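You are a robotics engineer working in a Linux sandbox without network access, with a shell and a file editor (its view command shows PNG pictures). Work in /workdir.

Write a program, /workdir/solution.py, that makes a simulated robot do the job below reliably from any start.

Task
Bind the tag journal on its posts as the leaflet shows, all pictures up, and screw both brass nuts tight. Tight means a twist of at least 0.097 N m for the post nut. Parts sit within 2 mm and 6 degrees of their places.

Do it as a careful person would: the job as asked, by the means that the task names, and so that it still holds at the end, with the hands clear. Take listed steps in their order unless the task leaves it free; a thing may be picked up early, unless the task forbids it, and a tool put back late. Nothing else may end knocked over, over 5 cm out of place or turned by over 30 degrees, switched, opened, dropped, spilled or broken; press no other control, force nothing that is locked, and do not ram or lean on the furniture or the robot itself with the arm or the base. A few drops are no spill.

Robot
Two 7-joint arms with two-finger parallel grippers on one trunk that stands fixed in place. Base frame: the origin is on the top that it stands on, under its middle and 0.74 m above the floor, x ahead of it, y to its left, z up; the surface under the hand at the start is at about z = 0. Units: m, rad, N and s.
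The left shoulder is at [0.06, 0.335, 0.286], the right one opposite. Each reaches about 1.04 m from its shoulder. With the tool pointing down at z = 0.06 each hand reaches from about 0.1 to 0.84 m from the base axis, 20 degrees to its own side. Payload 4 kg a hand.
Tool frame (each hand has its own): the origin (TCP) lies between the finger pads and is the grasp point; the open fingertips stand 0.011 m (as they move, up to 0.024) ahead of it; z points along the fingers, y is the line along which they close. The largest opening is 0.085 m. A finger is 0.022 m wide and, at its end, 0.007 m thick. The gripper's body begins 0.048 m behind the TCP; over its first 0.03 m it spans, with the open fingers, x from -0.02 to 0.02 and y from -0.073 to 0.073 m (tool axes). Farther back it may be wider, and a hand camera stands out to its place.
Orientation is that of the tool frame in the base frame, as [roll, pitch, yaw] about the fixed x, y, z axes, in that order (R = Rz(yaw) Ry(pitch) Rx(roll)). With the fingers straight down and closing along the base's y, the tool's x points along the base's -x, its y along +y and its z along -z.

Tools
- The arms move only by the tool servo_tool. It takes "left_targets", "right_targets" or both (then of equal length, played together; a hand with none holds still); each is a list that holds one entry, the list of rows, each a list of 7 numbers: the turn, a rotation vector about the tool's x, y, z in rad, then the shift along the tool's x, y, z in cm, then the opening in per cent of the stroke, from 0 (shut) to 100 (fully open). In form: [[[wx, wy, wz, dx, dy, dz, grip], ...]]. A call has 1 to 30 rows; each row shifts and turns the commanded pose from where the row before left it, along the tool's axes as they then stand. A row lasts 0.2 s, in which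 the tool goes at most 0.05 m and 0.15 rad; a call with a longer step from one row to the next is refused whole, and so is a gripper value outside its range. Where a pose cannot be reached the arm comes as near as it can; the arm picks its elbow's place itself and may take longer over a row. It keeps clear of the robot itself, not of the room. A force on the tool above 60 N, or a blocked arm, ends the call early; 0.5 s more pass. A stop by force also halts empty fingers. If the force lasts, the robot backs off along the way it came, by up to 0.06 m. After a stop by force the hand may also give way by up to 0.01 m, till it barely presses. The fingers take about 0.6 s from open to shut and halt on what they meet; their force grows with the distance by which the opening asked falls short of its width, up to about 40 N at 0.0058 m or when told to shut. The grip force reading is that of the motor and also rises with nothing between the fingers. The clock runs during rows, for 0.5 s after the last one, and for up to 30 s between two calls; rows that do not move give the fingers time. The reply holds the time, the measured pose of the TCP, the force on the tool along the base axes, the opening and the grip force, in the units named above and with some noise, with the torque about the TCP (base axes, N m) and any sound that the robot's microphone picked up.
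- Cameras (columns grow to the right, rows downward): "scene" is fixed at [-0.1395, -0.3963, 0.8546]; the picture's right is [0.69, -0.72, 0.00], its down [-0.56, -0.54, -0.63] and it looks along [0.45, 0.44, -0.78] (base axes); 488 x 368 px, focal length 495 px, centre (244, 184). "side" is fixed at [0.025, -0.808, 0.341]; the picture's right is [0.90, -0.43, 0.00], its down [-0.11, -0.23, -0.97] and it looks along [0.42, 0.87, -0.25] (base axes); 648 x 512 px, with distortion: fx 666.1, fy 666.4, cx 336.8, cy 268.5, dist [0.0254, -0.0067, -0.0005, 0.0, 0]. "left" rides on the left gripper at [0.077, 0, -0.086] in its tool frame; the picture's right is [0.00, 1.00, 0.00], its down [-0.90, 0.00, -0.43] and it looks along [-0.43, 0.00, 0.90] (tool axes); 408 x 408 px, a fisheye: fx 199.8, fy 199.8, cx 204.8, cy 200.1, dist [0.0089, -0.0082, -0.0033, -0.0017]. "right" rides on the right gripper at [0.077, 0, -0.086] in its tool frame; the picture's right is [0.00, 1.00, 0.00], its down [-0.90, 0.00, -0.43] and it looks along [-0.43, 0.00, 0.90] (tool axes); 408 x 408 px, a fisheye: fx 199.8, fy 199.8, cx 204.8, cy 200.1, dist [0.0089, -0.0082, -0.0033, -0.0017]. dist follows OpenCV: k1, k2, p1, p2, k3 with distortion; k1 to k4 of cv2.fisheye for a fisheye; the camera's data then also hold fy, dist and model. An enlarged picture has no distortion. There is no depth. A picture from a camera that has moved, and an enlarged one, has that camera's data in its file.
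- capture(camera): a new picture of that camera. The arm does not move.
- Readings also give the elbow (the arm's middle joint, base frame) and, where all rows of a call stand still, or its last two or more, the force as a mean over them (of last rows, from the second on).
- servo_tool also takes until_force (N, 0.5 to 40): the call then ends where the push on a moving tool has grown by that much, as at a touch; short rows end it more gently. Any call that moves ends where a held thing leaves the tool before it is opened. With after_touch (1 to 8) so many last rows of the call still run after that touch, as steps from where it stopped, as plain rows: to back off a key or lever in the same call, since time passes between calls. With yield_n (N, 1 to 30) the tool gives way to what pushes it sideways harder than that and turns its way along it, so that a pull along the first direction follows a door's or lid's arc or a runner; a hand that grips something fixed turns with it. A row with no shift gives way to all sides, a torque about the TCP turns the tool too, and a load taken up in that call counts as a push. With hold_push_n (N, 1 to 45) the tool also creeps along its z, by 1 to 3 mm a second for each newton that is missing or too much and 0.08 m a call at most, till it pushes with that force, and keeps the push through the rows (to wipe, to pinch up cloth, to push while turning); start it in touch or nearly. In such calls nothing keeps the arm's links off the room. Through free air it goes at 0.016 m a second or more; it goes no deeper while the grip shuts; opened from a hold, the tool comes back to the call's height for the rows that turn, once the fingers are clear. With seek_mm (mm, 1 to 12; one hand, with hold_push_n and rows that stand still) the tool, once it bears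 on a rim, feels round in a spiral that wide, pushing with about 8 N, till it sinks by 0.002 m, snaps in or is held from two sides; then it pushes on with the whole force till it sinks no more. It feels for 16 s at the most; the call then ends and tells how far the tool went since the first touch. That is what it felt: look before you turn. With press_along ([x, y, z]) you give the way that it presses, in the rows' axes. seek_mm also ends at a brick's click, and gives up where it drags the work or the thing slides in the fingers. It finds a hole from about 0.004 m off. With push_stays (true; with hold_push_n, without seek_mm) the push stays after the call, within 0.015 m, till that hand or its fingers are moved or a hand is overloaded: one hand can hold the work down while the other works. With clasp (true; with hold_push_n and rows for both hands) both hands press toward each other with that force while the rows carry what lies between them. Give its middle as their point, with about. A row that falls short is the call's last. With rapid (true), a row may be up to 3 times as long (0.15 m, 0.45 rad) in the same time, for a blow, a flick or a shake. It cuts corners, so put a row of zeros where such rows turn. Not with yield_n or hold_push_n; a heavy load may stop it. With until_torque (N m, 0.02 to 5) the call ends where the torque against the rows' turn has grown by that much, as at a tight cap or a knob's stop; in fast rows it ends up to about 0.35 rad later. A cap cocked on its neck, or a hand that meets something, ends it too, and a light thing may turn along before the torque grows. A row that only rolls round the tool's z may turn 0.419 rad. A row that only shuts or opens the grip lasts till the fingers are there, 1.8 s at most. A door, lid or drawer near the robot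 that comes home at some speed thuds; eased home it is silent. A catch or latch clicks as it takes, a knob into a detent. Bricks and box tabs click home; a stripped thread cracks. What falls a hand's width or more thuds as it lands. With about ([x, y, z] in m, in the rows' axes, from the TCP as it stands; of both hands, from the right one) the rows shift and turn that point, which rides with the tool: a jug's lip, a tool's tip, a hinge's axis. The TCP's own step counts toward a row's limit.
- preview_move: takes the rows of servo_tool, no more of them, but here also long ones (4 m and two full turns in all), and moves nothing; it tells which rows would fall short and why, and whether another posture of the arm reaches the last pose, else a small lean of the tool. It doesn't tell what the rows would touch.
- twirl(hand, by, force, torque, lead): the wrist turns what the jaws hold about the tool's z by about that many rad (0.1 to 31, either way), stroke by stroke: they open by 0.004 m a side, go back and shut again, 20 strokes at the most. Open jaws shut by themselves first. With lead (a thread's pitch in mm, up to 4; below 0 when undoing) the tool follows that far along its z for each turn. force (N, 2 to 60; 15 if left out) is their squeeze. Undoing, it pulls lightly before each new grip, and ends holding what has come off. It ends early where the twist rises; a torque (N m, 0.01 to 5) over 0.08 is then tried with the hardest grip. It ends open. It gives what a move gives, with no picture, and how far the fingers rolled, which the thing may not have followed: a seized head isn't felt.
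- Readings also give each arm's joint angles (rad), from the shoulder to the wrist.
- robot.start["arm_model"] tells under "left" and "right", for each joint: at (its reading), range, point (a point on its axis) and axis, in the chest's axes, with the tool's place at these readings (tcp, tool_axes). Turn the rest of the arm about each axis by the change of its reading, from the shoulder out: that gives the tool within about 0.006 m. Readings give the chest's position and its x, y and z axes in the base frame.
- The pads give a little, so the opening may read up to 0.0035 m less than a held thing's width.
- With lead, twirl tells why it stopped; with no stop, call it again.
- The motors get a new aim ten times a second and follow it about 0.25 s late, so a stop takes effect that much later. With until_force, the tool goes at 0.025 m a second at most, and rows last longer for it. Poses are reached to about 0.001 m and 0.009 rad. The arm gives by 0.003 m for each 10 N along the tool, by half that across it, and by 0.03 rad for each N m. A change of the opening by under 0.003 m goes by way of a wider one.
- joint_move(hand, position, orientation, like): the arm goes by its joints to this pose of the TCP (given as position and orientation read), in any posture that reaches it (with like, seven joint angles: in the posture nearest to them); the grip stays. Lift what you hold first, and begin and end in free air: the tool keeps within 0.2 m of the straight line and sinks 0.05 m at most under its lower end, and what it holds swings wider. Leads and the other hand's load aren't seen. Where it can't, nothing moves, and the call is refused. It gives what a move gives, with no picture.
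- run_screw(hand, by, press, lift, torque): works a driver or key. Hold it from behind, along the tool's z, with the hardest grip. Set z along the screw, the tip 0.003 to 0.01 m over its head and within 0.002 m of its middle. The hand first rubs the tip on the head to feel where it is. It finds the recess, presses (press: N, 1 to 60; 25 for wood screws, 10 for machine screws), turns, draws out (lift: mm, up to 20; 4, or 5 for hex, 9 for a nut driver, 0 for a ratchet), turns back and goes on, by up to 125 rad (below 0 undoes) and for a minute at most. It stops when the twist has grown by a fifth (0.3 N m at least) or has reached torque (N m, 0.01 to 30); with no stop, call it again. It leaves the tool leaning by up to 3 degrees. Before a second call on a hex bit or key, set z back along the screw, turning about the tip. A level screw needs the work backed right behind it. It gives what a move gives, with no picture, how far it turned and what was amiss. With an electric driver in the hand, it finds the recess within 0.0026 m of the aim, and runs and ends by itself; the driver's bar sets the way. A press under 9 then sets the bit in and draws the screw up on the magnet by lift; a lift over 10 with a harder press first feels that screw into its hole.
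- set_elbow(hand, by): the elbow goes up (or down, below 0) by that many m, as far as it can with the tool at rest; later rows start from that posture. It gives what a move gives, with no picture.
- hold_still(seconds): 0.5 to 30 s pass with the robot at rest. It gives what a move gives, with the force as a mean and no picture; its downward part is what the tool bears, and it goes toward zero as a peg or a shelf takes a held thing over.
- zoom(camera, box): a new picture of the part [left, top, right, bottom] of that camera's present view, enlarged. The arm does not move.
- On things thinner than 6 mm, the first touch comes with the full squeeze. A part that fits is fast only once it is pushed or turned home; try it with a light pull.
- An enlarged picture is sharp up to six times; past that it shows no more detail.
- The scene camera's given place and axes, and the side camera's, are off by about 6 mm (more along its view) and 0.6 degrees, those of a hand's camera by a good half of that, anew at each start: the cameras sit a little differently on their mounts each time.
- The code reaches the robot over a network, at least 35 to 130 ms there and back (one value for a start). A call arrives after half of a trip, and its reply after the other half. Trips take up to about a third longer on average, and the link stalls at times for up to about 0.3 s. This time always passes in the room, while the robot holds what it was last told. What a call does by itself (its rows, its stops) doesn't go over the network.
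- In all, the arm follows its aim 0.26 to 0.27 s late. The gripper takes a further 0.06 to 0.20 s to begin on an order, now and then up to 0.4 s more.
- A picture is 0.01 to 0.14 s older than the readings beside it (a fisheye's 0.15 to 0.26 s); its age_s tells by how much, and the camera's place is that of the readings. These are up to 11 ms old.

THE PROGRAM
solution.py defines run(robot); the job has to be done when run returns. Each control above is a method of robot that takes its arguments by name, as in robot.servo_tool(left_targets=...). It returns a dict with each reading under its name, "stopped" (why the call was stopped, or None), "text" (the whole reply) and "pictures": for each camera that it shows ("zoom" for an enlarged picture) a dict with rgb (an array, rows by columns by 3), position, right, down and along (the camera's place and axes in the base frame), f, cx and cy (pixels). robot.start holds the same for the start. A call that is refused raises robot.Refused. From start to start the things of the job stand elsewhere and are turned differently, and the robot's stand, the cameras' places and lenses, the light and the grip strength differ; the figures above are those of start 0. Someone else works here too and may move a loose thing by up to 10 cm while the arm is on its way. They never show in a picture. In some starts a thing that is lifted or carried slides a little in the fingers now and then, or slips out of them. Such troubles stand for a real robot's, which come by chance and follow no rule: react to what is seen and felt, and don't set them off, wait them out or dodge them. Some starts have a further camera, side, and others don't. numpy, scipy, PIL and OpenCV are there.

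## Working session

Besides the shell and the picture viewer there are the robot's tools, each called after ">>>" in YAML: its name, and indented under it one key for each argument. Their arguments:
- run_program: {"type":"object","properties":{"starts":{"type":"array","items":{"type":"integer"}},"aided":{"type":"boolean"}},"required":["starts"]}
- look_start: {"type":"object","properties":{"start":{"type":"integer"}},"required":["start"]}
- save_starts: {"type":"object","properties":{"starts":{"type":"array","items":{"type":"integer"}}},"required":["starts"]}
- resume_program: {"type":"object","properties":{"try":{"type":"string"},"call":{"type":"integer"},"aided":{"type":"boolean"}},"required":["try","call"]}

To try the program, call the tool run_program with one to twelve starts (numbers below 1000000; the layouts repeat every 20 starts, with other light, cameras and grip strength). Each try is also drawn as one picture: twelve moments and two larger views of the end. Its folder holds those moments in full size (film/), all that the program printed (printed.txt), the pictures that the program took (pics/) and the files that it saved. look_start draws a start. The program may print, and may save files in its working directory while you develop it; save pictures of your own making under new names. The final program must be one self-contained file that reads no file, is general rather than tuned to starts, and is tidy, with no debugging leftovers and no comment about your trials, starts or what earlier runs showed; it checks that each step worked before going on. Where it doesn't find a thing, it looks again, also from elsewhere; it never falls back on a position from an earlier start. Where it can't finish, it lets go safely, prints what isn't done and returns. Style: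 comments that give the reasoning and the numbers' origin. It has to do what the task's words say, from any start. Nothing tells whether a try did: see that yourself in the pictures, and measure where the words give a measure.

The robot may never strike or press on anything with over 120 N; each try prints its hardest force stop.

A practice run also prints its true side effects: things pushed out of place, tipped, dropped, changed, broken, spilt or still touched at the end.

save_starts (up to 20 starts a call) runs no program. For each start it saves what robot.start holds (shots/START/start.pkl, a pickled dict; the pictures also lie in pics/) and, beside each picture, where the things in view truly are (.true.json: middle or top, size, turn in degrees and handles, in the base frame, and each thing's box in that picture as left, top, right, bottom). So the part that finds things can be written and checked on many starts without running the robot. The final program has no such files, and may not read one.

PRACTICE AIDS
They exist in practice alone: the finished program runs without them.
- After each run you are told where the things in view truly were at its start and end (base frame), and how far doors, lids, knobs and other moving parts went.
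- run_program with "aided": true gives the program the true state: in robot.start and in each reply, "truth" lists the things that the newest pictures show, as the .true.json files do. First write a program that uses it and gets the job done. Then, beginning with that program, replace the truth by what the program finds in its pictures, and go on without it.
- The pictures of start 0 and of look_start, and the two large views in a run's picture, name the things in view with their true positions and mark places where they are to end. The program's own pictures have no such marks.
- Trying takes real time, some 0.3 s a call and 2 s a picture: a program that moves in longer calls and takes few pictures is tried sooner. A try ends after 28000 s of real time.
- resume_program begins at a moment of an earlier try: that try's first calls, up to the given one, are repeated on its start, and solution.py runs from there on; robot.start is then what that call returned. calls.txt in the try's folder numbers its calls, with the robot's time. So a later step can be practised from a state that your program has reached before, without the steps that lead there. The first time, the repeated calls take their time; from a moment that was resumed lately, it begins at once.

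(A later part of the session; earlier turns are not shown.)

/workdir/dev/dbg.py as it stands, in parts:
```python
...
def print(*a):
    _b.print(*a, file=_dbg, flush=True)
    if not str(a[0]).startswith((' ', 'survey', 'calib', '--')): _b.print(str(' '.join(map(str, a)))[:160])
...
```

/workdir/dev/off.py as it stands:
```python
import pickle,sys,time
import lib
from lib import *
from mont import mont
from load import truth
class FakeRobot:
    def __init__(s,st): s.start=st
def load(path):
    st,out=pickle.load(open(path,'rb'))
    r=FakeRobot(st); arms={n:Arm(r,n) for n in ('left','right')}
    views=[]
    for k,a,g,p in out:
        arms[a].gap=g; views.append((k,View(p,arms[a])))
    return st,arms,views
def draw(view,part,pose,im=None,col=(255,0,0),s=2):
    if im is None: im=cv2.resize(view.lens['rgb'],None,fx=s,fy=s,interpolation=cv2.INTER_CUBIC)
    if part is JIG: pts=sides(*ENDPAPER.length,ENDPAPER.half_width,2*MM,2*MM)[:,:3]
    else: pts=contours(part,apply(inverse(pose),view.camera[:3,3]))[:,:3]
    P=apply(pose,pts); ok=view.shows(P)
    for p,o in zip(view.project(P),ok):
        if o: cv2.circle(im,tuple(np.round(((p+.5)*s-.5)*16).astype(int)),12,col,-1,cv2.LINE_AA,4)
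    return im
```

```bash
cd /workdir/dev; cat src/c_view.py src/d_shape.py
```

```text
# ------------------------------------------------------------------------------ pictures

# Colours as log(red / green), log(blue / green) and log(green), each less the table's:
# so taken they hardly change with the light or the camera. Medians over sample pictures.
COLOURS = {
    "table": (0.0, 0.0, -0.1), "mat": (-0.03, 0.07, -0.5), "board": (0.14, -0.28, -0.2),
    "paper": (0.055, -0.13, 0.0), "walnut": (0.19, -0.10, -0.85), "black": (0.04, -0.01, -1.2),
    "pink": (0.32, 0.05, -0.28), "yellow": (0.12, -0.54, -0.2), "blue": (-0.20, 0.17, -0.26),
    "orange": (0.37, -0.43, -0.36), "green": (-0.27, -0.15, -0.65),
    "leather": (0.50, -0.40, -0.75), "sage": (-0.12, -0.07, -0.35)}
COLOUR_SPREAD = np.array([0.04, 0.05, 0.22])    # shadows change the last one most
GAMMA = 2.2
SHEEN = 0.1    # the lamp's gleam adds white to a colour, about this share of the table's


def to_pixels(lens, points):
    """Project points given in the camera's axes; pixel (0, 0) is centred on (0, 0)."""
    x, y, z = np.moveaxis(points, -1, 0)
    if lens.get("model") == "fisheye":
        radius = np.hypot(x, y) + 1e-12
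        angle = np.arctan2(radius, z)
        scale = angle * np.polyval([*lens["dist"][::-1], 1], angle ** 2) / radius
    else:
        scale = 1 / np.maximum(z, 1e-6)
    return np.stack([x * scale * lens["f"] + lens["cx"] - 0.5,
                     y * scale * lens.get("fy", lens["f"]) + lens["cy"] - 0.5], axis=-1)


def sample(image, pixels):
    pixels = pixels.astype(np.float32)
    rows = pixels.reshape(-1, pixels.shape[-2], 2)
    values = cv2.remap(image, rows, None, cv2.INTER_LINEAR, borderMode=cv2.BORDER_REPLICATE)
    return values.reshape(pixels.shape[:-1] + image.shape[2:])


def log_colour(rgb):
    red, green, blue = np.moveaxis(np.log(rgb + 1), -1, 0)
    return np.stack([red - green, blue - green, green], axis=-1)


def grid(x_range, y_range, z, cell):
    x, y = np.meshgrid(np.arange(*x_range, cell), np.arange(*y_range, cell))
    return np.stack([x, y, np.full_like(x, z)], axis=-1)


class View:
    """A picture from a hand camera, with the place it was taken from."""

    def __init__(self, picture, arm):
        self.lens, self.arm = picture, arm
        self.rgb = picture["rgb"].astype(np.float32)
        self.light = 255 * (self.rgb / 255) ** GAMMA
        axes = np.column_stack([picture["right"], picture["down"], picture["along"]])
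        self.given = frame(picture["position"], Rotation.from_matrix(axes).as_matrix())
        self.tool = self.given @ inverse(CAMERA)
        self.gap = arm.gap
        self.shares = None

    @property
    def camera(self):
        return nudged(self.given, self.arm.mount)

    def project(self, points):
        return to_pixels(self.lens, apply(inverse(self.camera), points))

    def pixel_size(self, point):
        return float(np.linalg.norm(point - self.given[:3, 3]) / self.lens["f"])

    def shows(self, points, margin=0.7 * MM):
        """Which points are in the picture and not behind the hand's own body or fingers."""
        pixels = self.project(points)
        seen = ((pixels > 2) & (pixels < np.array(self.rgb.shape[1::-1]) - 3)).all(axis=-1)
        sight = apply(inverse(self.camera), points)
        seen &= sight[..., 2] > 0.53 * np.linalg.norm(sight, axis=-1)    # the lens's circle
        eye = apply(inverse(self.tool), self.camera[:3, 3])
        rays = apply(inverse(self.tool), points) - eye + 1e-9
        inner, tip = self.gap / 2 - margin, finger_length(self.gap) + margin
        wide = FINGER_HALF_WIDTH + margin
        blocks = [((-0.04, -0.08, -0.2), (0.021, 0.08, -0.047))]
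        for side in (1, -1):
            blocks.append(((-wide, side * inner, -0.06), (wide, side * (self.gap / 2 + 0.011), tip)))
            blocks.append(((-0.02, side * (inner + 0.006), -0.06), (0.02, side * 0.08, tip - 0.036)))
        for low, high in blocks:
            a, b = (low - eye) / rays, (high - eye) / rays
            enter, leave = np.minimum(a, b).max(axis=-1), np.maximum(a, b).min(axis=-1)
            seen &= (enter > leave) | (enter > 1) | (leave < 0)
        return seen

    def colours(self):
        return log_colour(cv2.GaussianBlur(self.rgb, (0, 0), 0.7)) - self.arm.white

    def brass(self):
        """Brass reflects far less blue than the boards do, however it gleams (0 to 1)."""
        return np.clip((-self.colours()[..., 1] - 0.35) / 0.3, 0, 1).astype(np.float32)

    def share(self, names):
        """For each pixel, how surely it has one of these colours and none of the others (0 to 1)."""
        if self.shares is None:
            colours = self.colours()
            weights = {key: colour_likeness(colours, mean) for key, mean in COLOURS.items()}
            total = sum(weights.values())
            self.shares = {key: (w / total).astype(np.float32) for key, w in weights.items()}
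        return sum(self.shares[name] for name in names.split())


def colour_likeness(colours, mean):
    """A long-tailed bell round a known colour, drawn out the way that a gleam changes it."""
    rgb = np.exp(np.array([mean[0], 0, mean[1]]) + mean[2])
    gleam = log_colour(255 * (rgb + SHEEN)) - log_colour(255 * rgb)
    whiten = np.linalg.cholesky(np.linalg.inv(np.diag(COLOUR_SPREAD ** 2) + np.outer(gleam, gleam)))
    return (1 + (((colours - mean) @ whiten) ** 2).sum(axis=-1) / 4) ** -4


def table_colour(view):
    """Most of what a camera sees from above is the grey table: the commonest light tint."""
    points = grid((0.1, 0.6), (-0.6, 0.6), 0.0, 0.005)
    rgb = sample(view.rgb, view.project(points))[view.shows(points)]
    colours = log_colour(rgb[rgb.max(axis=1) < 250])
    colours = colours[colours[:, 2] > np.median(colours[:, 2]) - 0.2]
    grey = colours[colours[:, 1] > np.percentile(colours[:, 1], 80) - 0.1]
    return np.r_[np.median(grey[:, :2], axis=0), np.percentile(grey[:, 2], 70)]


# ----------------------------------------------------------------- shapes and their poses

POST_SPACING, POST_HEIGHT = 0.037, 0.040
HOLE_RADIUS = 0.00305


@dataclass(frozen=True)
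class Part:
    """A flat part, as measured in close-ups. Its origin is on its top face, midway between
    the holes; x runs from there to the free end, y from hole to hole."""
    name: str
    colour: str
    length: tuple           # from and to, along x
    half_width: float
    thickness: float
    picture: tuple = None   # a light patch in the colour: x from and to, half its width
    line: tuple = None      # a printed frame: x from and to, half its width, 1 if it is dark

    @property
    def is_strip(self):
        return self.length[1] < 0.01

    @property
    def middle(self):
        return np.array([sum(self.length) / 2, 0.0, 0.0])

    def corners(self, margin):
        return np.array([[x, y, z] for x in (self.length[0] - margin, self.length[1] + margin)
                         for y in (-self.half_width - margin, self.half_width + margin)
                         for z in (0, -self.thickness)])


def page(colour):
    return Part(colour + " page block", colour, (-0.007, 0.099), 0.027, 0.004,
                (0.065, 0.089, 0.014), (0.0101, 0.0951, 0.0236, 1))


SPACER = Part("spacer strip", "black", (-0.007, 0.007), 0.027, 0.003)
LEATHER = Part("leather strip", "leather", (-0.007, 0.007), 0.027, 0.003)
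FRONT_COVER = Part("front cover", "green", (-0.011, 0.103), 0.029, 0.003,
                   (0.036, 0.074, 0.012), (0.0131, 0.0972, 0.0242, -1))
# The jig shows as a walnut plate round the back cover; both share the parts' origin.
JIG = Part("binding jig", "walnut", (-0.038, 0.130), 0.057, 0.029, (-0.014, 0.106, 0.032))
ENDPAPER = Part("endpaper", "paper table board", (-0.007, 0.099), 0.025, 0.0)
BACK_COVER_TOP, BOARD_TOP, PART_TOP = 0.029, 0.008, 0.019    # parts lie on low rests
# Steps 2 to 11 of the leaflet; step 1, the back cover, lies ready in the jig.
STEPS = [page("pink"), SPACER, page("yellow"), SPACER, page("blue"), SPACER, page("orange"),
         SPACER, FRONT_COVER, LEATHER]


def sides(x_from, x_to, half_width, inset, spacing):
    """Points along a rectangle short of its corners, each followed by its outward normal."""
    xs = np.linspace(x_from + inset, x_to - inset, int((x_to - x_from) / spacing))
    ys = np.linspace(inset - half_width, half_width - inset, int(2 * half_width / spacing))
    return np.array([[x, s * half_width, 0, 0, s, 0] for s in (-1, 1) for x in xs]
                    + [[x, y, 0, s, 0, 0] for x, s in ((x_from, -1), (x_to, 1)) for y in ys])


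def circle(radius, count):
    angles = np.arange(count) * 2 * np.pi / count
    out = np.column_stack([np.cos(angles), np.sin(angles), np.zeros(count)])
    return np.hstack([radius * out, out])


@dataclass
class Pattern:
    """Points of a thing that have a colour, and points close by that do not."""
    colour: str
    inside: np.ndarray
    outside: np.ndarray

    def __post_init__(self):
        self.points = np.vstack([self.inside, self.outside])
        self.weights = np.r_[np.full(len(self.inside), 1 / len(self.inside)),
                             np.full(len(self.outside), -1 / len(self.outside))]


def pattern_of(part, margin):
    """Points this far to either side of the part's outline, and in its picture."""
    outline = sides(*part.length, part.half_width, margin, (2.5 if part.is_strip else 4) * MM)
    outside = outline[:, :3] + margin * outline[:, 3:]
    if part.picture:
        x_from, x_to, half = part.picture
        patch = grid((x_from + margin, x_to - margin / 2), (margin - half, half - margin / 2),
                     0.0, (x_to - x_from) / 6)
        outside = np.vstack([outside, patch.reshape(-1, 3)])
    return Pattern(part.colour, outline[:, :3] - margin * outline[:, 3:], outside)


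def on_leaflet(places):
    """Places (y from its middle and height, in mm) on the leaflet's sloping face."""
    return np.array([[z / np.tan(LEAFLET_SLOPE), y, z] for y, z in places]) * MM


# The leaflet is known by the four green books in its bottom row, each with a light oval.
LEAFLET_SLOPE, LEAFLET_SIZE = np.radians(55), np.array([0.193, 0.42, 0.265])
LEAFLET = Pattern(
    "green sage",
    on_leaflet([(y, z) for y in (-186, -116) for z in (24, 39, 54)]
               + [(-62, 62), (1, 47), (57, 42), (97, 38), (138, 42), (177, 38)]),
    on_leaflet([(-151, 39), (-31, 54), (78, 41), (158, 41), (-92, 40)]
               + [(y, z) for y in (-155, 57, 97, 145) for z in (12, 68)]))


def spot(view, pattern, yaws):
    """Where in a picture from above a thing may lie flat: (score, pose) for each place."""
    cell = 0.002
    middle = pattern.points.mean(axis=0)
    places = view.camera[:3, 3] * [1, 1, 0] + grid((-0.42, 0.3), (-0.36, 0.36),
                                                   middle[2] or PART_TOP, cell)
    share = sample(view.share(pattern.colour), view.project(places)) * view.shows(places, 4 * MM)
    size = int(np.linalg.norm(pattern.points - middle, axis=1).max() / cell) + 1
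    best, best_yaw = np.zeros_like(share), np.zeros_like(share)
    for yaw in yaws if share.max() > 0.5 else []:
        kernel = np.zeros((2 * size + 1, 2 * size + 1), np.float32)
        cells = np.round((pattern.points - middle) @ turn("z", yaw).T / cell).astype(int) + size
        np.add.at(kernel, (cells[:, 1], cells[:, 0]), pattern.weights)
        score = cv2.filter2D(share, -1, kernel, borderType=cv2.BORDER_CONSTANT)
        best_yaw[score > best] = yaw
        best = np.maximum(best, score)
    found = []
    while best.max() > 0.25 and len(found) < 12:
        row, column = np.unravel_index(best.argmax(), best.shape)
        pose = frame(places[row, column], turn("z", best_yaw[row, column])) @ frame(-middle)
        found.append((float(best.max()), pose))
        cv2.circle(best, (int(column), int(row)), size, 0, -1)
    return found


def match_colour(views, pattern, guess, spread, blur=MM):
    """The pose near a guess at which a pattern best parts its colour from the rest, and its
    score. Poses are drawn at random, each round about the best of the round before."""
    shares = [cv2.GaussianBlur(view.share(pattern.colour), (0, 0),
                               max(blur / view.pixel_size(guess[:3, 3]), 0.5)) for view in views]
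    random = np.random.default_rng(0)
    mean, scatter = np.zeros(6), np.diag(np.square(spread))
    for _ in range(8):
        tried = random.multivariate_normal(mean, scatter, 1200)
        turns = Rotation.from_rotvec(tried[:, 3:]).as_matrix()
        placed = apply(guess, pattern.points @ turns.transpose(0, 2, 1) + tried[:, None, :3])
        scores = np.zeros(len(tried))
        for view, share in zip(views, shares):
            seen = view.shows(apply(nudged(guess, mean), pattern.points))
            if seen.mean() < 0.3:
                return guess, 0.0
            scores += (sample(share, view.project(placed[:, seen])) @ pattern.weights[seen]
                       / seen.mean() / len(views))
        best = tried[np.argsort(0.01 * ((tried / spread) ** 2).sum(axis=1) - scores)[:50]]
        mean, scatter = best.mean(axis=0), 1.5 * np.cov(best.T)
    return nudged(guess, mean), float(scores.max())


def contours(part, eye):
    """The part's edges as seen from eye (in its frame): rows of a point, the normal that
    leaves the part's colour, and a kind (0 a step, 1 a dark line, -1 a light line)."""
    outline = sides(*part.length, part.half_width, 2.5 * MM, (1.2 if part.is_strip else 3) * MM)
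    holes = np.vstack([circle(HOLE_RADIUS, 24) * [1, 1, 1, -1, -1, -1] + [0, y, 0, 0, 0, 0]
                       for y in (-POST_SPACING / 2, POST_SPACING / 2)])
    outline_wall, hole_wall = (((eye - rim[:, :3]) * rim[:, 3:]).sum(axis=1) > 0
                               for rim in (outline, holes))
    if part.is_strip:
        # A strip's walls are as dark as its top, so where one shows its foot is the edge;
        # in a hole only that much of the foot counts as the near rim leaves in sight.
        outline[outline_wall, 2] = holes[hole_wall, 2] = -part.thickness
        sight = (eye - holes[:, :3]) / eye[2] * part.thickness * np.where(hole_wall, 1, -1)[:, None]
        through = np.linalg.norm((sight - HOLE_RADIUS * holes[:, 3:])[:, :2], axis=1) < HOLE_RADIUS
        steps = np.vstack([outline, holes[through]])
        return np.column_stack([steps, np.zeros(len(steps))])
    steps = np.vstack([outline[~outline_wall], holes])
    line = sides(*part.line[:3], 5 * MM, 3 * MM)
    return np.vstack([np.column_stack([steps, np.zeros(len(steps))]),
                      np.column_stack([line, np.full(len(line), part.line[3])])])


def find_edges(view, pose, model, reach):
    """Search across each contour point in sight, this far, for the edge in the picture.
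    Gives the points in sight, the pixels found, the normals there, and which were found."""
    model = model[view.shows(apply(pose, model[:, :3]))]
    points, kinds = model[:, :3], model[:, 6:]
    if len(points) < 12:
        raise Trouble("too little of the thing is in sight")
    at = view.project(apply(pose, points))
    along = view.project(apply(pose, points + 1e-4 * np.cross(UP, model[:, 3:6]))) - at
    along /= np.linalg.norm(along, axis=1, keepdims=True)
    across = along[:, ::-1] * [1, -1]
    outward = view.project(apply(pose, points + 1e-4 * model[:, 3:6])) - at
    across *= np.sign((across * outward).sum(axis=1, keepdims=True))
    pixel = view.pixel_size(apply(pose, points.mean(axis=0)))
    span = max(reach / pixel, 1.5)
    steps = np.arange(-span - 5, span + 5, 0.25)
    lines = at[:, None] + steps[:, None] * across[:, None]
    profiles = sum(sample(view.light, lines + k * along[:, None]) for k in (-1, 0, 1)) / 3
    # A step is where the colour leaves the part's own fastest.
    own = np.median(sample(view.light, view.project(apply(pose, points - 1.5 * MM * model[:, 3:6]))),
                    axis=0)
    leaving = gaussian_filter1d(np.linalg.norm(profiles - own, axis=2), 4, order=1) * 4
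    ridge = gaussian_filter1d(profiles.mean(axis=2), 6, order=2, truncate=6) * 32
    response = np.where(kinds == 0, leaving, ridge * kinds)
    peaks = (response >= np.roll(response, 1, axis=1)) & (response > np.roll(response, -1, axis=1))
    merit = response * peaks * (abs(steps) <= span) * np.exp(-(steps / span) ** 2)
    best = np.clip(merit.argmax(axis=1), 1, len(steps) - 2)
    before, top, after = (response[np.arange(len(at)), best + k] for k in (-1, 0, 1))
    offset = steps[best] + np.clip((before - after) / (before - 2 * top + after - 1e-9), -1, 1) / 8
    return points, at + offset[:, None] * across, across, merit.max(axis=1) > 0.8


def edge_errors(view, pose, edges):
    points, pixels, across, found = edges
    return ((view.project(apply(pose, points)) - pixels) * across).sum(axis=1)[found]


def fit_edges(views, part, guess, prior, spread):
    """Refine a pose on the part's edges; also gives the share of them that lie as they
    should, in the view that agrees least."""
    pose = guess
    pixels = [view.pixel_size(guess[:3, 3]) for view in views]
    for reach in (2.5 * MM, 1.5 * MM, 0.8 * MM, 0.5 * MM):
        edges = [find_edges(view, pose, contours(part, apply(inverse(pose), view.camera[:3, 3])), reach)
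                 for view in views]

        def errors(change):
            trial = nudged(pose, change)
            drift = np.r_[apply(inverse(prior), trial[:3, 3]), turn_between(prior, trial)]
            return np.concatenate([edge_errors(view, trial, found) for view, found in zip(views, edges)]
                                  + [drift / spread])

        change = least_squares(errors, np.zeros(6), loss="cauchy", x_scale=MM,
                               f_scale=max(reach / max(pixels) / 4, 0.5), max_nfev=25).x
        pose = nudged(pose, change)
    return pose, min((abs(edge_errors(view, pose, found)) < max(0.25 * MM / pixel, 0.7)).sum()
                     / len(found[0]) for view, found, pixel in zip(views, edges, pixels))


def locate(views, part, guess, *spreads):
    """The part's pose near a guess, or None. A spread tells how far off each of its six
    freedoms may be; they are tried in turn until most of the part's edges are in place."""
    for spread in map(np.array, spreads):
        rough, score = match_colour(views, pattern_of(part, 2 * MM), guess, spread)
        if score > 0.2:
            pose, agreement = fit_edges(views, part, rough, guess, spread)
            if agreement > 0.55:
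                return pose
    return None


def calibrate(arm, views, guess):
    """Fit the camera's mount and the level back cover's pose together, on the sharp border
    of the endpaper as seen from several sides. Returns the share of edges that agree."""
    border = sides(*ENDPAPER.length, ENDPAPER.half_width, 2 * MM, 2 * MM)
    model = np.column_stack([border, np.zeros(len(border))])
    # The mount is stated to be off by some 3 mm and 0.006 rad, an arm's heights by under 1 mm.
    expected = np.array([3 * MM] * 3 + [0.006] * 3 + [1, 1, 0.5 * MM, 1, 0.5])

    def cover(values):
        return nudged(guess, np.r_[values[6:9], 0, 0, values[9]])

    def errors(values, edges):
        arm.mount = values[:6]
        # Blur lets the light paper look a little larger: values[10], in pixels.
        return np.concatenate([edge_errors(view, cover(values), found) + values[10]
                               for view, found in zip(views, edges)] + [values / expected / 2])

    values, edges = np.r_[arm.mount, np.zeros(5)], []
    for view in views:
        # The first search for edges needs each picture's own rough pose of the paper.
        rough, _ = match_colour([view], pattern_of(ENDPAPER, 2 * MM), guess,
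                                np.array([8 * MM] * 3 + [0.01, 0.01, 0.07]))
        edges.append(find_edges(view, rough, model, 2.5 * MM))
    for reach, scale in ((1.5 * MM, 2.0), (0.8 * MM, 0.7), (0.6 * MM, 0.4), (0.6 * MM, 0.4)):
        values = least_squares(errors, values, args=(edges,), loss="cauchy", f_scale=scale,
                               x_scale=np.minimum(expected, 0.01)).x
        arm.mount = values[:6]
        edges = [find_edges(view, cover(values), model, reach) for view in views]
    arm.jig = cover(values)
    return float((abs(errors(values, edges)) < 0.7).sum() / sum(len(e[0]) for e in edges))
```

```bash
cd /workdir/dev; cat src/f_bench.py; cat dbg.py t_stack.py v.py
```

```text
# ----------------------------------------------------------------------------- the bench

LOOKOUTS = {"left": (0.52, 0.30), "right": (0.10, -0.16, -0.42)}    # y; 0.3 m shows from each
# Heading, lean, and where the cover lies ahead of and beside the tool's axis. Turning the
# hand shows where the camera sits; shifting it shows how the camera is turned.
CALIBRATION_LOOKS = [(1.57, 0, 0.06, -0.06), (1.57, 0, 0.06, 0.06), (1.57, -0.25, 0.035, 0),
                     (0.8, 0.2, 0.035, 0), (0, 0, 0.01, 0), (0, 0, 0.1, 0), (-0.5, -0.2, 0.035, 0)]


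class Bench:
    """The two arms and what they have seen of the table."""

    def __init__(self, robot):
        self.arms = [Arm(robot, "right"), Arm(robot, "left")]
        self.views = [View(arm.lens, arm) for arm in self.arms]
        self.emptied = []            # places where the views show something that has gone
        self.rests = []              # (part, pose) of places that parts were taken from
        self.jig = self.leaflet = None
        self.stack = []              # the parts that lie on the back cover

    def use(self, arm):
        for other in self.arms:
            if other is not arm:
                other.park()
        return arm

    def let_go(self):
        """After a trouble: put back whatever a hand still holds, and lift the hands."""
        for arm in self.arms:
            if arm.picked_at is not None and arm.gap > 2 * MM:
                arm.put_down(arm.picked_at)
            arm.picked_at = None
            if arm.aim[2, 3] < TRAVEL_HEIGHT - 0.01:
                arm.move(raised(arm.aim))

    def top(self, arm, count=None):
        """The pose of the stack's top face, or of the face of its lowest so many parts."""
        return shifted(arm.jig, UP * sum(part.thickness for part in self.stack[:count]))

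    def shift_posts(self, was, now):
        """The cover has play in the jig and the jig can slide: follow a part on the posts."""
        change = levelled(now) @ inverse(was)
        change[2, 3] = 0
        for arm in self.arms:
            arm.jig = change @ arm.jig
        self.jig = self.arms[0].jig

    def get_ready(self):
        for arm in self.arms:        # up and back from the leaflet, which is 0.265 m high
            arm.move(frame([0.36, arm.aim[1, 3], 0.36], arm.aim[:3, :3]), 0.04)
        for arm in sorted(self.arms, key=lambda arm: -arm.side * arm.aim[1, 3]):
            arm.park()
        for arm in self.arms:
            for attempt in range(3):
                if attempt:
                    self.survey(attempt)
                if self.find_posts(arm):
                    break
            else:
                raise Trouble("the jig and its posts were not found")
        self.jig = self.arms[0].jig
        for arm in self.arms:        # the leaflet's foot is at least 0.07 m beyond this
            arm.lane = (0.2, apply(self.jig, JIG.middle)[0] + 0.12)
        self.survey()

    def find_posts(self, arm):
        """Look at the back cover from several sides, to place it and calibrate the camera."""
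        seen = self.sightings(pattern_of(JIG, 4 * MM), np.arange(0, np.pi, np.pi / 36))
        if not seen:
            return False
        guess = shifted(seen[0][1], UP * (BACK_COVER_TOP - PART_TOP))
        views = []
        for heading, lean, ahead, aside in CALIBRATION_LOOKS:
            axes = hand_axes(-arm.side * heading, lean)
            pose = arm.within_reach(frame(apply(guess, JIG.middle) - axes @ [ahead, aside, 0.1], axes))
            if arm.reaches(pose):
                self.use(arm).travel(pose)
                views.append(arm.zoom(apply(guess, ENDPAPER.corners(0.018))))
        arm.mount = np.zeros(6)
        if len(views) < 3 or calibrate(arm, views, guess) < 0.7:
            return False
        # The endpaper looks the same from both ends; the posts stand at one of them.
        ends = [arm.jig, arm.jig @ frame(2 * JIG.middle, turn("z", np.pi))]
        shafts = np.array([[0, y * POST_SPACING, z * POST_HEIGHT] for y in (-0.5, 0.5)
                           for z in (0.1, 0.3, 0.5, 0.7, 0.9)])
        brass = [np.mean([sample(view.brass(), view.project(apply(end, shafts))) for view in views])
                 for end in ends]
        arm.jig = ends[int(np.argmax(brass))]
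        return max(brass) > 2 * min(brass) + 0.1

    def survey(self, attempt=0):
        """New pictures of the whole table from above; each attempt looks from elsewhere."""
        self.views, self.emptied = [], []
        aside = (0.0, 0.05, -0.05)[attempt % 3]
        for arm in sorted(self.arms, key=lambda arm: arm.parked):
            for y in np.array(LOOKOUTS[arm.name]) + aside:
                self.use(arm).travel(frame([arm.lane[1] - abs(aside), y, 0.25], hand_axes(0.0)))
                for span in ((0.06, 0.34), (0.32, 0.60)):
                    self.views.append(arm.zoom([[x, y + side, 0.01] for x in span
                                                for side in (-0.15, 0, 0.15)]))
        if self.jig is not None and self.leaflet is None:
            self.find_leaflet()

    def find_leaflet(self):
        views = self.views + [View(arm.lens, arm) for arm in self.arms]
        seen = [(score, pose, view) for view in views
                for score, pose in spot(view, LEAFLET, np.arange(-0.16, 0.17, 0.04))
                if pose[0, 3] > view.arm.lane[1] + 0.03]
        if seen:
            _, pose, view = max(seen, key=lambda sighting: sighting[0])
            self.leaflet, _ = match_colour([view], LEAFLET, pose,
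                                           np.array([6 * MM, 6 * MM] + [1e-4] * 3 + [0.04]), 3 * MM)

    def sightings(self, pattern, yaws):
        """(score, pose) wherever the views from above show this pattern, best first."""
        seen = sorted((sighting for view in self.views for sighting in spot(view, pattern, yaws)),
                      key=lambda sighting: -sighting[0])
        kept, taken = [], list(self.emptied)
        for score, pose in seen:
            middle = apply(pose, pattern.points.mean(axis=0))
            if all(np.linalg.norm((middle - place)[:2]) > 0.02 for place in taken):
                kept.append((score, pose))
                taken.append(middle)
        return kept

    def beside(self, arm, pose):
        """A pose some 5 cm from this one, for a second look."""
        options = [shifted(pose, 0.05 * sign * pose[:3, axis] * [1, 1, 0])
                   for axis, sign in ((1, 1), (1, -1), (0, -1), (0, 1))]
        return next((option for option in options
                     if arm.reaches(option) and self.clearance(option, STROKE) > 0.015), pose)

    def room(self, points):
        """How far points are from the leaflet, the trunk, the arms' columns and the walls."""
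        x, y, _ = points.T
        jig_x, jig_y, _ = apply(self.jig, JIG.middle)
        distances = [np.hypot(x - SHOULDER[0], abs(y) - SHOULDER[1]) - 0.047,
                     np.hypot(x, y) - 0.045, jig_x + 0.44 - x, jig_y + 0.69 - y,
                     box_distance(points, [-0.1, -0.025, 0], [0.07, 0.025, 0.1])]
        # Until it is found, the leaflet counts as standing all along the back.
        leaflet = frame([jig_x + 0.18, 0, 0]) if self.leaflet is None else self.leaflet
        deep, along, high = apply(inverse(leaflet), points).T
        face = high * np.cos(LEAFLET_SLOPE) - deep * np.sin(LEAFLET_SLOPE)
        beside = abs(along) - LEAFLET_SIZE[1] / 2 if self.leaflet is not None else face
        distances.append(np.max([face, -deep, beside, high - LEAFLET_SIZE[2]], axis=0))
        return np.min(distances, axis=0)

    def clearance(self, pose, gap):
        """The least room that any piece of the hand has at this pose."""
        fingers = [[x, side * (gap / 2 + 0.003), finger_length(gap) - back, 0.006]
                   for x in (-0.006, 0.006) for side in (1, -1) for back in (0.006, 0.03)]
        balls = np.vstack([HAND_BALLS, fingers])
        centres = apply(pose, balls[:, :3])
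        in_jig = apply(inverse(self.jig), centres)
        low, high = JIG.corners(0)[[1, -2]]
        room = np.minimum(self.room(centres), box_distance(in_jig, low, high))
        body = slice(len(HAND_BALLS))    # the fingers are meant to come close to these:
        room[body] = np.min([room[body], centres[body, 2] - BOARD_TOP,
                             box_distance(in_jig[body], [-0.011, -0.03, 0], [0.105, 0.03, 0.05])], axis=0)
        return float((room - balls[:, 3]).min())


import pickle, time as _time
LOG = []
import builtins as _b
_dbg = open('debug.txt', 'w')
def print(*a):
    _b.print(*a, file=_dbg, flush=True)
    if not str(a[0]).startswith((' ', 'survey', 'calib', '--')): _b.print(str(' '.join(map(str, a)))[:160])
def r1(v, k=1e3): return np.round(np.asarray(v) * k, 1).tolist()
def pstr(p): return f"{r1(p[:3, 3])} rpy {r1(Rotation.from_matrix(p[:3, :3]).as_euler('xyz'), 57.3)}"
_follow = Arm.follow
def follow(self, path, **o):
    r = _follow(self, path, **o)
    if o or r or abs(self.force).max() > 2 or distance(self.pose, self.aim) > .002: print(f'    {self.name} {list(o.items())[:2]} stop={r and r.replace("stopped in row ", "").replace("the force on the tool changed by as much as was asked", "TOUCH").split("; the commanded")[0]} at {r1(self.pose[:3, 3])} aim-err {r1((self.pose - self.aim)[:3, 3])} goal {r1(path[-1][:3, 3])} F {self.force} gap {self.gap}')
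    return r
Arm.follow = follow
_set_gap = Arm.set_gap
def set_gap(self, g):
    _set_gap(self, g); print(f'    gap asked {g:.4f} got {self.gap} F {self.force} at {r1(self.pose[:3, 3])} aim-err {r1((self.pose - self.aim)[:3, 3])}')
Arm.set_gap = set_gap
def entry(kind, v, **k):
    LOG.append(dict(kind=kind, arm=v.arm.name, gap=v.gap, lens=v.lens, mount=v.arm.mount.copy(), white=v.arm.white, **k))
_fit_edges = fit_edges
def fit_edges(views, part, rough, guess, spread):
    pose, q = _fit_edges(views, part, rough, guess, spread)
    d = inverse(guess) @ pose
    print(f'  fit#{len(LOG)}+{len(views)} {views[0].arm.name} {part.name[:6]} q={q:.2f} {pstr(pose)} | d {pstr(d)}')
    for v in views: entry('locate', v, part=part.name, guess=guess, spread=spread, pose=pose, q=q)
    return pose, q
_locate = locate
def locate(views, part, guess, *spreads):
    n = len(LOG); pose = _locate(views, part, guess, *spreads)
    if n == len(LOG):
        print(f'  fit#{len(LOG)} {part.name} NO COLOUR at {pstr(guess)}')
        for v in views: entry('locate', v, part=part.name, guess=guess, spread=spreads[-1], pose=guess, q=0)
    return pose
_wiggle = Arm.wiggle
def wiggle(self, sway):
    _wiggle(self, sway); print(f'    wiggle {r1(sway)} -> {r1(self.pose[:3, 3])} F {self.force}')
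Arm.wiggle = wiggle
_calibrate = calibrate
def calibrate(arm, views, guess):
    q = _calibrate(arm, views, guess); print('calibrate', arm.name, len(views), round(q, 2), r1(arm.mount), pstr(arm.jig))
    for v in views: entry('calib', v, guess=guess, pose=arm.jig)
    return q
_survey = Bench.survey
def survey(self, *a):
    _survey(self, *a); print('survey', a, 'leaflet', None if self.leaflet is None else pstr(self.leaflet))
    for v in self.views: LOG.append(dict(kind='tile', arm=v.arm.name, gap=v.gap, lens=v.lens, mount=v.arm.mount.copy(), white=v.arm.white))
Bench.survey = survey
def dump(robot):
    pickle.dump((robot.start, LOG), open('log.pkl', 'wb'))
def run(robot):
    bench = Bench(robot); troubles=[]
    try:
        bench.get_ready()
        for part in STEPS:
            print(part.name)
            for attempt in range(1,4):
                try:
                    stack_part(bench, part); break
                except Trouble as t:
                    print('TROUBLE', t); troubles.append((part.name,str(t)[:90])); bench.let_go(); bench.survey(attempt)
            else: break
    except Trouble as t: print('GIVE UP', t)
    finally:
        dump(robot)
    print('.\n'*1500); print(len(bench.stack), troubles)
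import sys
from off import *
def log(run):
    st,L=pickle.load(open(f'/workdir/runs/{run}/log.pkl','rb'))
    r=FakeRobot(st); arms={n:Arm(r,n) for n in ('left','right')}
    for e in L:
        a=Arm(r,e['arm']); a.gap=e['gap']; a.mount=e['mount']; a.white=e['white']; e['view']=View(e['lens'],a)
    return st,L
PARTS={p.name:p for p in STEPS}
if __name__=='__main__':
    st,L=log(sys.argv[1]); ims=[]
    for k in map(int,sys.argv[2:]):
        e=L[k]; v=e['view']
        im=draw(v,PARTS[e['part']],e['pose'],s=2) if e['kind']=='locate' else v.lens['rgb']
        s=520/max(im.shape[:2]); ims.append(cv2.resize(im,None,fx=s,fy=s,interpolation=cv2.INTER_AREA))
    W=3 if len(ims)>4 else 2
    rows=[]
    for i in range(0,len(ims),W):
        row=np.zeros((max(m.shape[0] for m in ims[i:i+W]),520*W,3),np.uint8)
        for j,m in enumerate(ims[i:i+W]): row[:m.shape[0],520*j:520*j+m.shape[1]]=m
        rows.append(row)
    cv2.imwrite('v1.png',np.vstack(rows)[...,::-1])
```

```bash
cd /workdir/dev; cat src/g_stack.py; cat o14.py o15.py o16.py
```

```text
# ------------------------------------------------------------------------------ stacking

TIP_BELOW = 2.5 * MM     # the fingertips reach this far under a part, so the pads cover its edge
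# How far a part may be from where it is expected: three shifts and three turns.
LYING_FLAT = [8 * MM, 8 * MM, 6 * MM, 0.01, 0.01, 0.1]
LYING_ANYHOW = [0.015, 0.015, 0.015, 0.2, 0.15, 0.15]
AS_EXPECTED = [2 * MM] * 3 + [0.03] * 3
SLID = [6 * MM] * 3 + [0.15] * 3
ON_THE_STACK = [3 * MM, 3 * MM, 0.5 * MM, 0.005, 0.005, 0.04]


def grip_width(part):
    """Strips lie with their ends on rails, so they are gripped across, like the pages."""
    return part.length[1] - part.length[0] if part.is_strip else 2 * part.half_width


def grips(part):
    """Ways to hold a part: (cost, the tool's pose in the part's frame). The fingers close
    next to the holes, where a push from the posts cannot lever the part round."""
    for lean in (0, -0.1, 0.1, -0.2, 0.2, -0.3, 0.3, -0.4, 0.4):
        for heading in (np.pi / 2, -np.pi / 2) if part.is_strip else (0, np.pi):
            axes = hand_axes(heading, lean)
            tip = np.array([0.0 if part.is_strip else 0.005, 0.0,
                            FINGER_HALF_WIDTH * abs(np.sin(lean)) - part.thickness - TIP_BELOW])
            # With the camera over a page's free end, the fingers hide least of the page.
            yield (abs(lean) + 0.05 * (heading == np.pi),
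                   frame(tip - axes[:, 2] * finger_length(grip_width(part)), axes))


def seats(bench, arm, part):
    """Where the part belongs; a strip may go on either way round."""
    seat = shifted(bench.top(arm), UP * part.thickness)
    return [seat, seat @ frame(axes=turn("z", np.pi))] if part.is_strip else [seat]


def ways(bench, part, pose, arm, goals):
    """(cost, arm, grip, goal) for each way of taking a part from a pose to one of the goals."""
    for cost, grip in grips(part):
        room = bench.clearance(pose @ grip, grip_width(part) + 0.012)
        for goal in goals:
            ends = [pose @ grip, goal @ grip]
            if room > -5 * MM and all(arm.reaches(p) and arm.reaches(raised(p)) for p in ends):
                rolls = sum(abs(arm.posture(p)[2]) for p in ends)
                span = max(np.linalg.norm(p[:3, 3] - arm.shoulder) for p in ends)
                yield cost + 0.02 * rolls + 0.3 * span + 40 * max(0.01 - room, 0), arm, grip, goal


def ways_to_posts(bench, part, pose, arms):
    return [way for arm in arms for way in ways(bench, part, pose, arm, seats(bench, arm, part))]


def plan(bench, part, pose, arms):
    """The best arm, grip and goal for a part at this pose. Where no one grip serves both
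    there and at the posts, the goal is a free place from which one does."""
    options = ways_to_posts(bench, part, pose, arms)
    if not options:
        stops = [place for other, place in bench.rests if other.length == part.length
                 and ways_to_posts(bench, part, place, bench.arms)]
        options = [way for arm in arms for way in ways(bench, part, pose, arm, stops)]
    if not options:
        raise Trouble(f"the {part.name} lies out of reach")
    return min(options, key=lambda option: option[0])[1:]


def picture_of(arm, part, pose, margin):
    return arm.zoom(apply(pose, part.corners(margin)))


def on_posts(arm, pose):
    return np.linalg.norm((pose - arm.jig)[:2, 3]) < 5 * MM and pose[2, 3] > arm.jig[2, 3]


def find_part(bench, part):
    """Go over to each place where the part was seen, until close looks confirm it. It takes
    two of them, from different sides, to tell how high a thin thing lies."""
    yaws = np.arange(0, np.pi if part.is_strip else 2 * np.pi, np.pi / 24)
    for _, guess in bench.sightings(pattern_of(part, 3 * MM), yaws)[:8]:
        middle = apply(guess, part.middle)
        if bench.room(middle[None])[0] < 5 * MM:
            continue
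        try:
            arm, grip, _ = plan(bench, part, guess, bench.arms)
        except Trouble:
            continue
        bench.emptied.append(middle)
        bench.use(arm).opening = (grip_width(part) + 0.012) / STROKE * 100
        arm.travel(bench.beside(arm, raised(guess @ grip)))
        first = picture_of(arm, part, guess, 0.03)
        pose = locate([first], part, guess, LYING_FLAT, LYING_ANYHOW)
        if pose is None or on_posts(arm, pose):
            continue
        arm.move(raised(levelled(pose) @ grip), 0.025)
        pose = locate([first, picture_of(arm, part, pose, 0.008)], part, pose, AS_EXPECTED, SLID)
        if pose is not None and not on_posts(arm, pose):
            return arm, pose
    raise Trouble(f"the {part.name} was not found")


def lower_onto_posts(arm, part, grip, seat):
    """See how the part lies in the fingers, line its holes up with the posts and slide it down."""
    over = shifted(seat, UP * (arm.jig[2, 3] + POST_HEIGHT + 0.014 - seat[2, 3]))
    arm.travel(over @ grip)
    held = arm.pose @ inverse(grip)
    held = locate([picture_of(arm, part, held, 0.012)], part, held, AS_EXPECTED, SLID)
    if held is None or not arm.holds(grip_width(part)):
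        raise Trouble(f"the {part.name} is not seen in the fingers")
    grip = inverse(held) @ arm.pose
    arm.move(over @ grip)
    # The fingertips may meet the stack first; from there the part slides down by itself.
    tips = [[x, 0, finger_length(arm.gap)] for x in (-FINGER_HALF_WIDTH, FINGER_HALF_WIDTH)]
    under = max(-apply(grip, tips)[:, 2].min() - part.thickness, 0)
    # A hole can catch on a post's tip, or on the shoulder where its thread ends. Swaying
    # pushes the post to one side of the hole, and on the way back passes through the middle.
    for attempt in range(8):
        arm.feel(shifted(arm.aim, UP * ((seat @ grip - arm.aim)[2, 3] - MM)), 3)
        if not arm.holds(grip_width(part)):
            break
        if (arm.pose - seat @ grip)[2, 3] < under + 2.5 * MM:
            return
        arm.wiggle(seat[:3, :3] @ turn("z", 1.2 * attempt) @ [(1.8 + attempt / 5) * MM, 0, 0])
    raise Trouble(f"the {part.name} did not go on the posts")


def check_stack(bench, arm, part):
    """See whether the part lies flat on the stack, and follow the posts if they have shifted."""
    seat = seats(bench, arm, part)[0]
    marker, was = (bench.stack[-1], bench.top(arm)) if part.is_strip else (part, seat)
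    view = picture_of(arm, marker, was, 0.012)     # a strip is too short to give the turn
    now = locate([view], marker, was, ON_THE_STACK)
    if now is None:
        return False
    bench.shift_posts(was, now)
    seat = seats(bench, arm, part)[0]
    return not part.is_strip or locate([picture_of(arm, part, seat, 0.006)], part, seat,
                                       ON_THE_STACK) is not None


def stack_part(bench, part):
    for _ in range(2):
        arm, pose = find_part(bench, part)
        arm, grip, goal = plan(bench, part, pose, [arm])
        arm.travel(raised(pose @ grip))
        arm.pick_up(pose @ grip, grip_width(part))
        bench.rests.append((part, pose))
        if on_posts(arm, goal):
            lower_onto_posts(arm, part, grip, goal)
            arm.release()
            if check_stack(bench, arm, part):
                bench.stack.append(part)
                return
            break
        arm.put_down(goal @ grip)
        bench.survey()
    raise Trouble(f"the {part.name} does not lie on the stack")


from v import *
def crop(e,part,pose,margin=.006,size=560):
    v=e['view']; px=v.project(apply(pose,part.corners(margin))); lo=px.min(0); hi=px.max(0); c=(lo+hi)/2; h=(hi-lo).max()/2; s=size/(2*h)
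    M=np.array([[s,0,-(c[0]-h)*s],[0,s,-(c[1]-h)*s]]); im=cv2.warpAffine(v.lens['rgb'],M,(size,size),flags=cv2.INTER_CUBIC)
    im=np.clip((im/255.)**.7*255,0,255).astype(np.uint8)
    P=apply(pose,contours(part,apply(inverse(pose),v.camera[:3,3]))[:,:3]); ok=v.shows(P)
    for p in v.project(P[ok]): cv2.circle(im,tuple(np.round((M@[*p,1])*16).astype(int)),14,(0,255,255),-1,cv2.LINE_AA,4)
    return im
if __name__=='__main__':
    st,L=log('020_start1'); ims=[]
    tr=frame([.2201,-.1131,.0175],turn('z',np.pi/2))
    for k in (29,30): ims.append(crop(L[k],SPACER,tr))
    for k in (33,35): ims.append(crop(L[k],SPACER,L[k]['pose']))
    ims.append(crop(L[86],LEATHER,frame([.220,-.2511,.0175],turn('z',np.pi/2))))
    ims.append(crop(L[91],FRONT_COVER,L[91]['pose']))
    mont(ims,cols=3,size=560)
from v import *
import collections
def groups(L):
    i=0
    while i<len(L):
        e=L[i]
        if e['kind']!='locate': i+=1; continue
        n=2 if i+1<len(L) and L[i+1]['kind']=='locate' and np.array_equal(L[i+1]['pose'],e['pose']) else 1
        yield i,e,[x['view'] for x in L[i:i+n]]; i+=n
if __name__=='__main__':
  for g in (1,1.6,2.2):
    lib.GAMMA=g; R=collections.defaultdict(list)
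    for run in ('020_start1','020_start3','020_start19'):
        st,L=log(run)
        for i,e,vs in groups(L):
            part=PARTS[e['part']]
            if e['q']<.5: continue
            z=e['pose'][2,3]
            where='lying' if z<.026 else 'hand' if z>.07 else 'stack'
            pose,q=fit_edges(vs,part,e['pose'],e['guess'] if len(vs)==1 else levelled(e['pose']),np.array(e['spread']))
            ref=(.016+part.thickness+(vs[0].arm.name=='right')*.0006-(vs[0].arm.name=='left' and run[-2:]=='t1')*.0012) if where=='lying' else e['guess'][2,3]
            R[(part.name[:5] if not 'page' in part.name else 'page',where,len(vs))].append((q,(pose[2,3]-ref)*1e3,np.degrees(tilt_of(pose))))
    print('gamma',g)
    for k in sorted(R):
        a=np.array(R[k]); print('  ',k,len(a),f'q {a[:,0].mean():.2f} min {a[:,0].min():.2f} dz {a[:,1].mean():.1f} sd {a[:,1].std():.1f} tilt {a[:,2].mean():.1f}')
from o15 import *
lib.GAMMA=float(sys.argv[1]); R=collections.defaultdict(list)
for run in ('020_start1','020_start3','020_start19'):
    st,L=log(run)
    for i,e,vs in groups(L):
        part=PARTS[e['part']]; z=e['pose'][2,3]
        if e['q']<.5 or (z<.026 and len(vs)==1) or .026<z<.07: continue
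        pose=levelled(e['pose']) if z<.026 else e['pose']
        for v in vs:
            m=contours(part,apply(inverse(pose),v.camera[:3,3])); m=m[v.shows(apply(pose,m[:,:3]))]
            pts,px,ac,f=find_edges(v,pose,m,.9*MM)
            d=((px-v.project(apply(pose,pts)))*ac).sum(1)*v.pixel_size(pose[:3,3])*1e3
            for r,dd,ff in zip(m,d,f):
                hole=np.hypot(r[0],abs(r[1])-.0185)<.0031
                cls='line' if r[6] else 'hole' if hole else ('+x' if r[3]>.5 else '-x' if r[3]<-.5 else 'y')
                if part.is_strip and cls[-1]=='x': cls='x'
                if cls=='line': cls+=('+x' if r[3]>.5 else '-x' if r[3]<-.5 else 'y')
                R[(part.name[:5] if not 'page' in part.name else 'page','hand' if z>.07 else 'lying',cls,'foot' if r[2]<0 else 'top')].append(dd if ff else np.nan)
for k in sorted(R):
    a=np.array(R[k]); print(k,len(a),f'found {np.isfinite(a).mean():.2f} median {np.nanmedian(a):.2f} mad {np.nanmedian(abs(a-np.nanmedian(a))):.2f}')
```

```bash
cd /workdir; ls runs | tail -30; ls runs/020_start1; cat dev/off.py dev/load.py dev/mont.py; python3 - <<'E'
import json,glob
f=sorted(glob.glob('/workdir/shots/4/pics/*.true.json'))
print(f)
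d=json.load(open(f[0]))
print(json.dumps(d)[:6000])
E
```

```text
002_start10
003_start0
004_start0
005_start0
006_start0
007_start0
007_start10
007_start14
007_start15
007_start3
007_start7
008_start0
008_start15
011_start14
012_start15
012_start38
012_start48
012_start6
013_start0
014_start0
015_start0
016_start0
017_start0
018_start5
019_start0
019_start3
020_start1
020_start19
020_start3
calls.txt
film
film.png
log.pkl
pics
printed.txt
solution.py
import pickle,sys,time
import lib
from lib import *
from mont import mont
from load import truth
class FakeRobot:
    def __init__(s,st): s.start=st
def load(path):
    st,out=pickle.load(open(path,'rb'))
    r=FakeRobot(st); arms={n:Arm(r,n) for n in ('left','right')}
    views=[]
    for k,a,g,p in out:
        arms[a].gap=g; views.append((k,View(p,arms[a])))
    return st,arms,views
def draw(view,part,pose,im=None,col=(255,0,0),s=2):
    if im is None: im=cv2.resize(view.lens['rgb'],None,fx=s,fy=s,interpolation=cv2.INTER_CUBIC)
    if part is JIG: pts=sides(*ENDPAPER.length,ENDPAPER.half_width,2*MM,2*MM)[:,:3]
    else: pts=contours(part,apply(inverse(pose),view.camera[:3,3]))[:,:3]
    P=apply(pose,pts); ok=view.shows(P)
    for p,o in zip(view.project(P),ok):
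        if o: cv2.circle(im,tuple(np.round(((p+.5)*s-.5)*16).astype(int)),12,col,-1,cv2.LINE_AA,4)
    return im
import pickle, json, glob, numpy as np, cv2
def start(i): return pickle.load(open(f'/workdir/shots/{i}/start.pkl','rb'))
def truth(i):
    out={}
    for f in glob.glob(f'/workdir/shots/{i}/pics/*.true.json'):
        for t in json.load(open(f))['things']:
            out[(t['name'],tuple(t['centre']))]=t
    return list(out.values())
import sys,pickle,cv2,numpy as np
def mont(ims,names=None,cols=4,size=480,out='/workdir/dev/v1.png',rgb=True):
    o=[]
    for i,im in enumerate(ims):
        im=np.ascontiguousarray(im[:,:,::-1] if rgb else im)
        s=size/max(im.shape[:2]); im=cv2.resize(im,None,fx=s,fy=s,interpolation=cv2.INTER_CUBIC if s>1 else cv2.INTER_AREA)
        c=np.zeros((size,size,3),np.uint8); c[:im.shape[0],:im.shape[1]]=im[:size,:size]
        if names: cv2.putText(c,str(names[i]),(3,15),0,.5,(0,0,255),1)
        o.append(c)
    while len(o)%cols: o.append(o[0]*0)
    cv2.imwrite(out,np.vstack([np.hstack(o[r:r+cols]) for r in range(0,len(o),cols)]))
if __name__=='__main__':
    d=sys.argv[1]; names=sys.argv[3:]
    mont([list(pickle.load(open(f'{d}/{n}.pkl','rb'))['pictures'].values())[0]['rgb'] for n in names],names,out=sys.argv[2])
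['/workdir/shots/4/pics/000_left.true.json', '/workdir/shots/4/pics/000_right.true.json', '/workdir/shots/4/pics/000_scene.true.json', '/workdir/shots/4/pics/000_side.true.json']
{"time_s": 0.0, "things": [{"name": "page block", "centre": [0.26, 0.157, 0.019], "size": [0.113, 0.054, 0.007], "yaw": -88.0, "tilt": 0, "foot_top_z": [0.016, 0.023], "box": [193, 37, 265, 71]}, {"name": "spacer strip", "centre": [0.268, -0.176, 0.018], "size": [0.014, 0.054, 0.003], "yaw": -90.0, "tilt": 0, "foot_top_z": [0.016, 0.019], "box": [45, 63, 68, 97]}, {"name": "page block", "centre": [0.38, 0.306, 0.019], "size": [0.113, 0.054, 0.007], "yaw": -88.0, "tilt": 0, "foot_top_z": [0.016, 0.023], "box": [274, 106, 335, 145]}, {"name": "spacer strip", "centre": [0.268, -0.222, 0.018], "size": [0.014, 0.054, 0.003], "yaw": -90.0, "tilt": 0, "foot_top_z": [0.016, 0.019], "box": [31, 69, 53, 102]}, {"name": "page block", "centre": [0.256, 0.301, 0.019], "size": [0.113, 0.054, 0.007], "yaw": -88.0, "tilt": 0, "foot_top_z": [0.016, 0.023], "box": [273, 41, 340, 84]}, {"name": "spacer strip", "centre": [0.268, -0.268, 0.018], "size": [0.014, 0.054, 0.003], "yaw": -90.0, "tilt": 0, "foot_top_z": [0.016, 0.019], "box": [19, 75, 40, 108]}, {"name": "page block", "centre": [0.384, 0.162, 0.019], "size": [0.113, 0.054, 0.007], "yaw": -88.0, "tilt": 0, "foot_top_z": [0.016, 0.023], "box": [195, 105, 264, 140]}, {"name": "spacer strip", "centre": [0.268, -0.314, 0.018], "size": [0.014, 0.054, 0.003], "yaw": -90.0, "tilt": 0, "foot_top_z": [0.016, 0.019], "box": [9, 80, 29, 113]}, {"name": "front cover", "centre": [0.39, -0.223, 0.018], "size": [0.114, 0.058, 0.003], "yaw": -90.0, "tilt": 0, "foot_top_z": [0.016, 0.019], "box": [24, 120, 69, 158]}, {"name": "leather strip", "centre": [0.268, -0.36, 0.018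], "size": [0.014, 0.054, 0.003], "yaw": -90.0, "tilt": 0, "foot_top_z": [0.016, 0.019], "box": [0, 86, 19, 118]}, {"name": "post nut", "centre": [0.199, -0.359, 0.015], "size": [0.015, 0.015, 0.014], "yaw": -2.0, "tilt": 0, "foot_top_z": [0.008, 0.022], "box": [5, 70, 17, 85]}, {"name": "post nut", "centre": [0.38, -0.114, 0.007], "size": [0.015, 0.015, 0.014], "yaw": -72.0, "tilt": 180, "foot_top_z": [0.0, 0.014], "box": [80, 122, 90, 132]}, {"name": "leaflet", "centre": [0.601, 0.077, 0.133], "size": [0.42, 0.193, 0.265], "yaw": -87.0, "tilt": 0, "foot_top_z": [0.0, 0.265], "box": [57, 184, 339, 346]}, {"name": "back cover", "centre": [0.295, -0.005, 0.048], "size": [0.114, 0.058, 0.043], "yaw": -90.0, "tilt": 0, "foot_top_z": [0.026, 0.069], "box": [92, 51, 166, 97]}, {"name": "spacer board", "centre": [0.328, -0.268, 0.008], "size": [0.26, 0.26, 0.016], "yaw": -90.0, "tilt": 0, "foot_top_z": [0.0, 0.016], "box": [-17, 33, 110, 179]}, {"name": "page board", "centre": [0.32, 0.232, 0.008], "size": [0.26, 0.26, 0.016], "yaw": -88.0, "tilt": 0, "foot_top_z": [0.0, 0.016], "box": [187, 19, 357, 167]}]}
```

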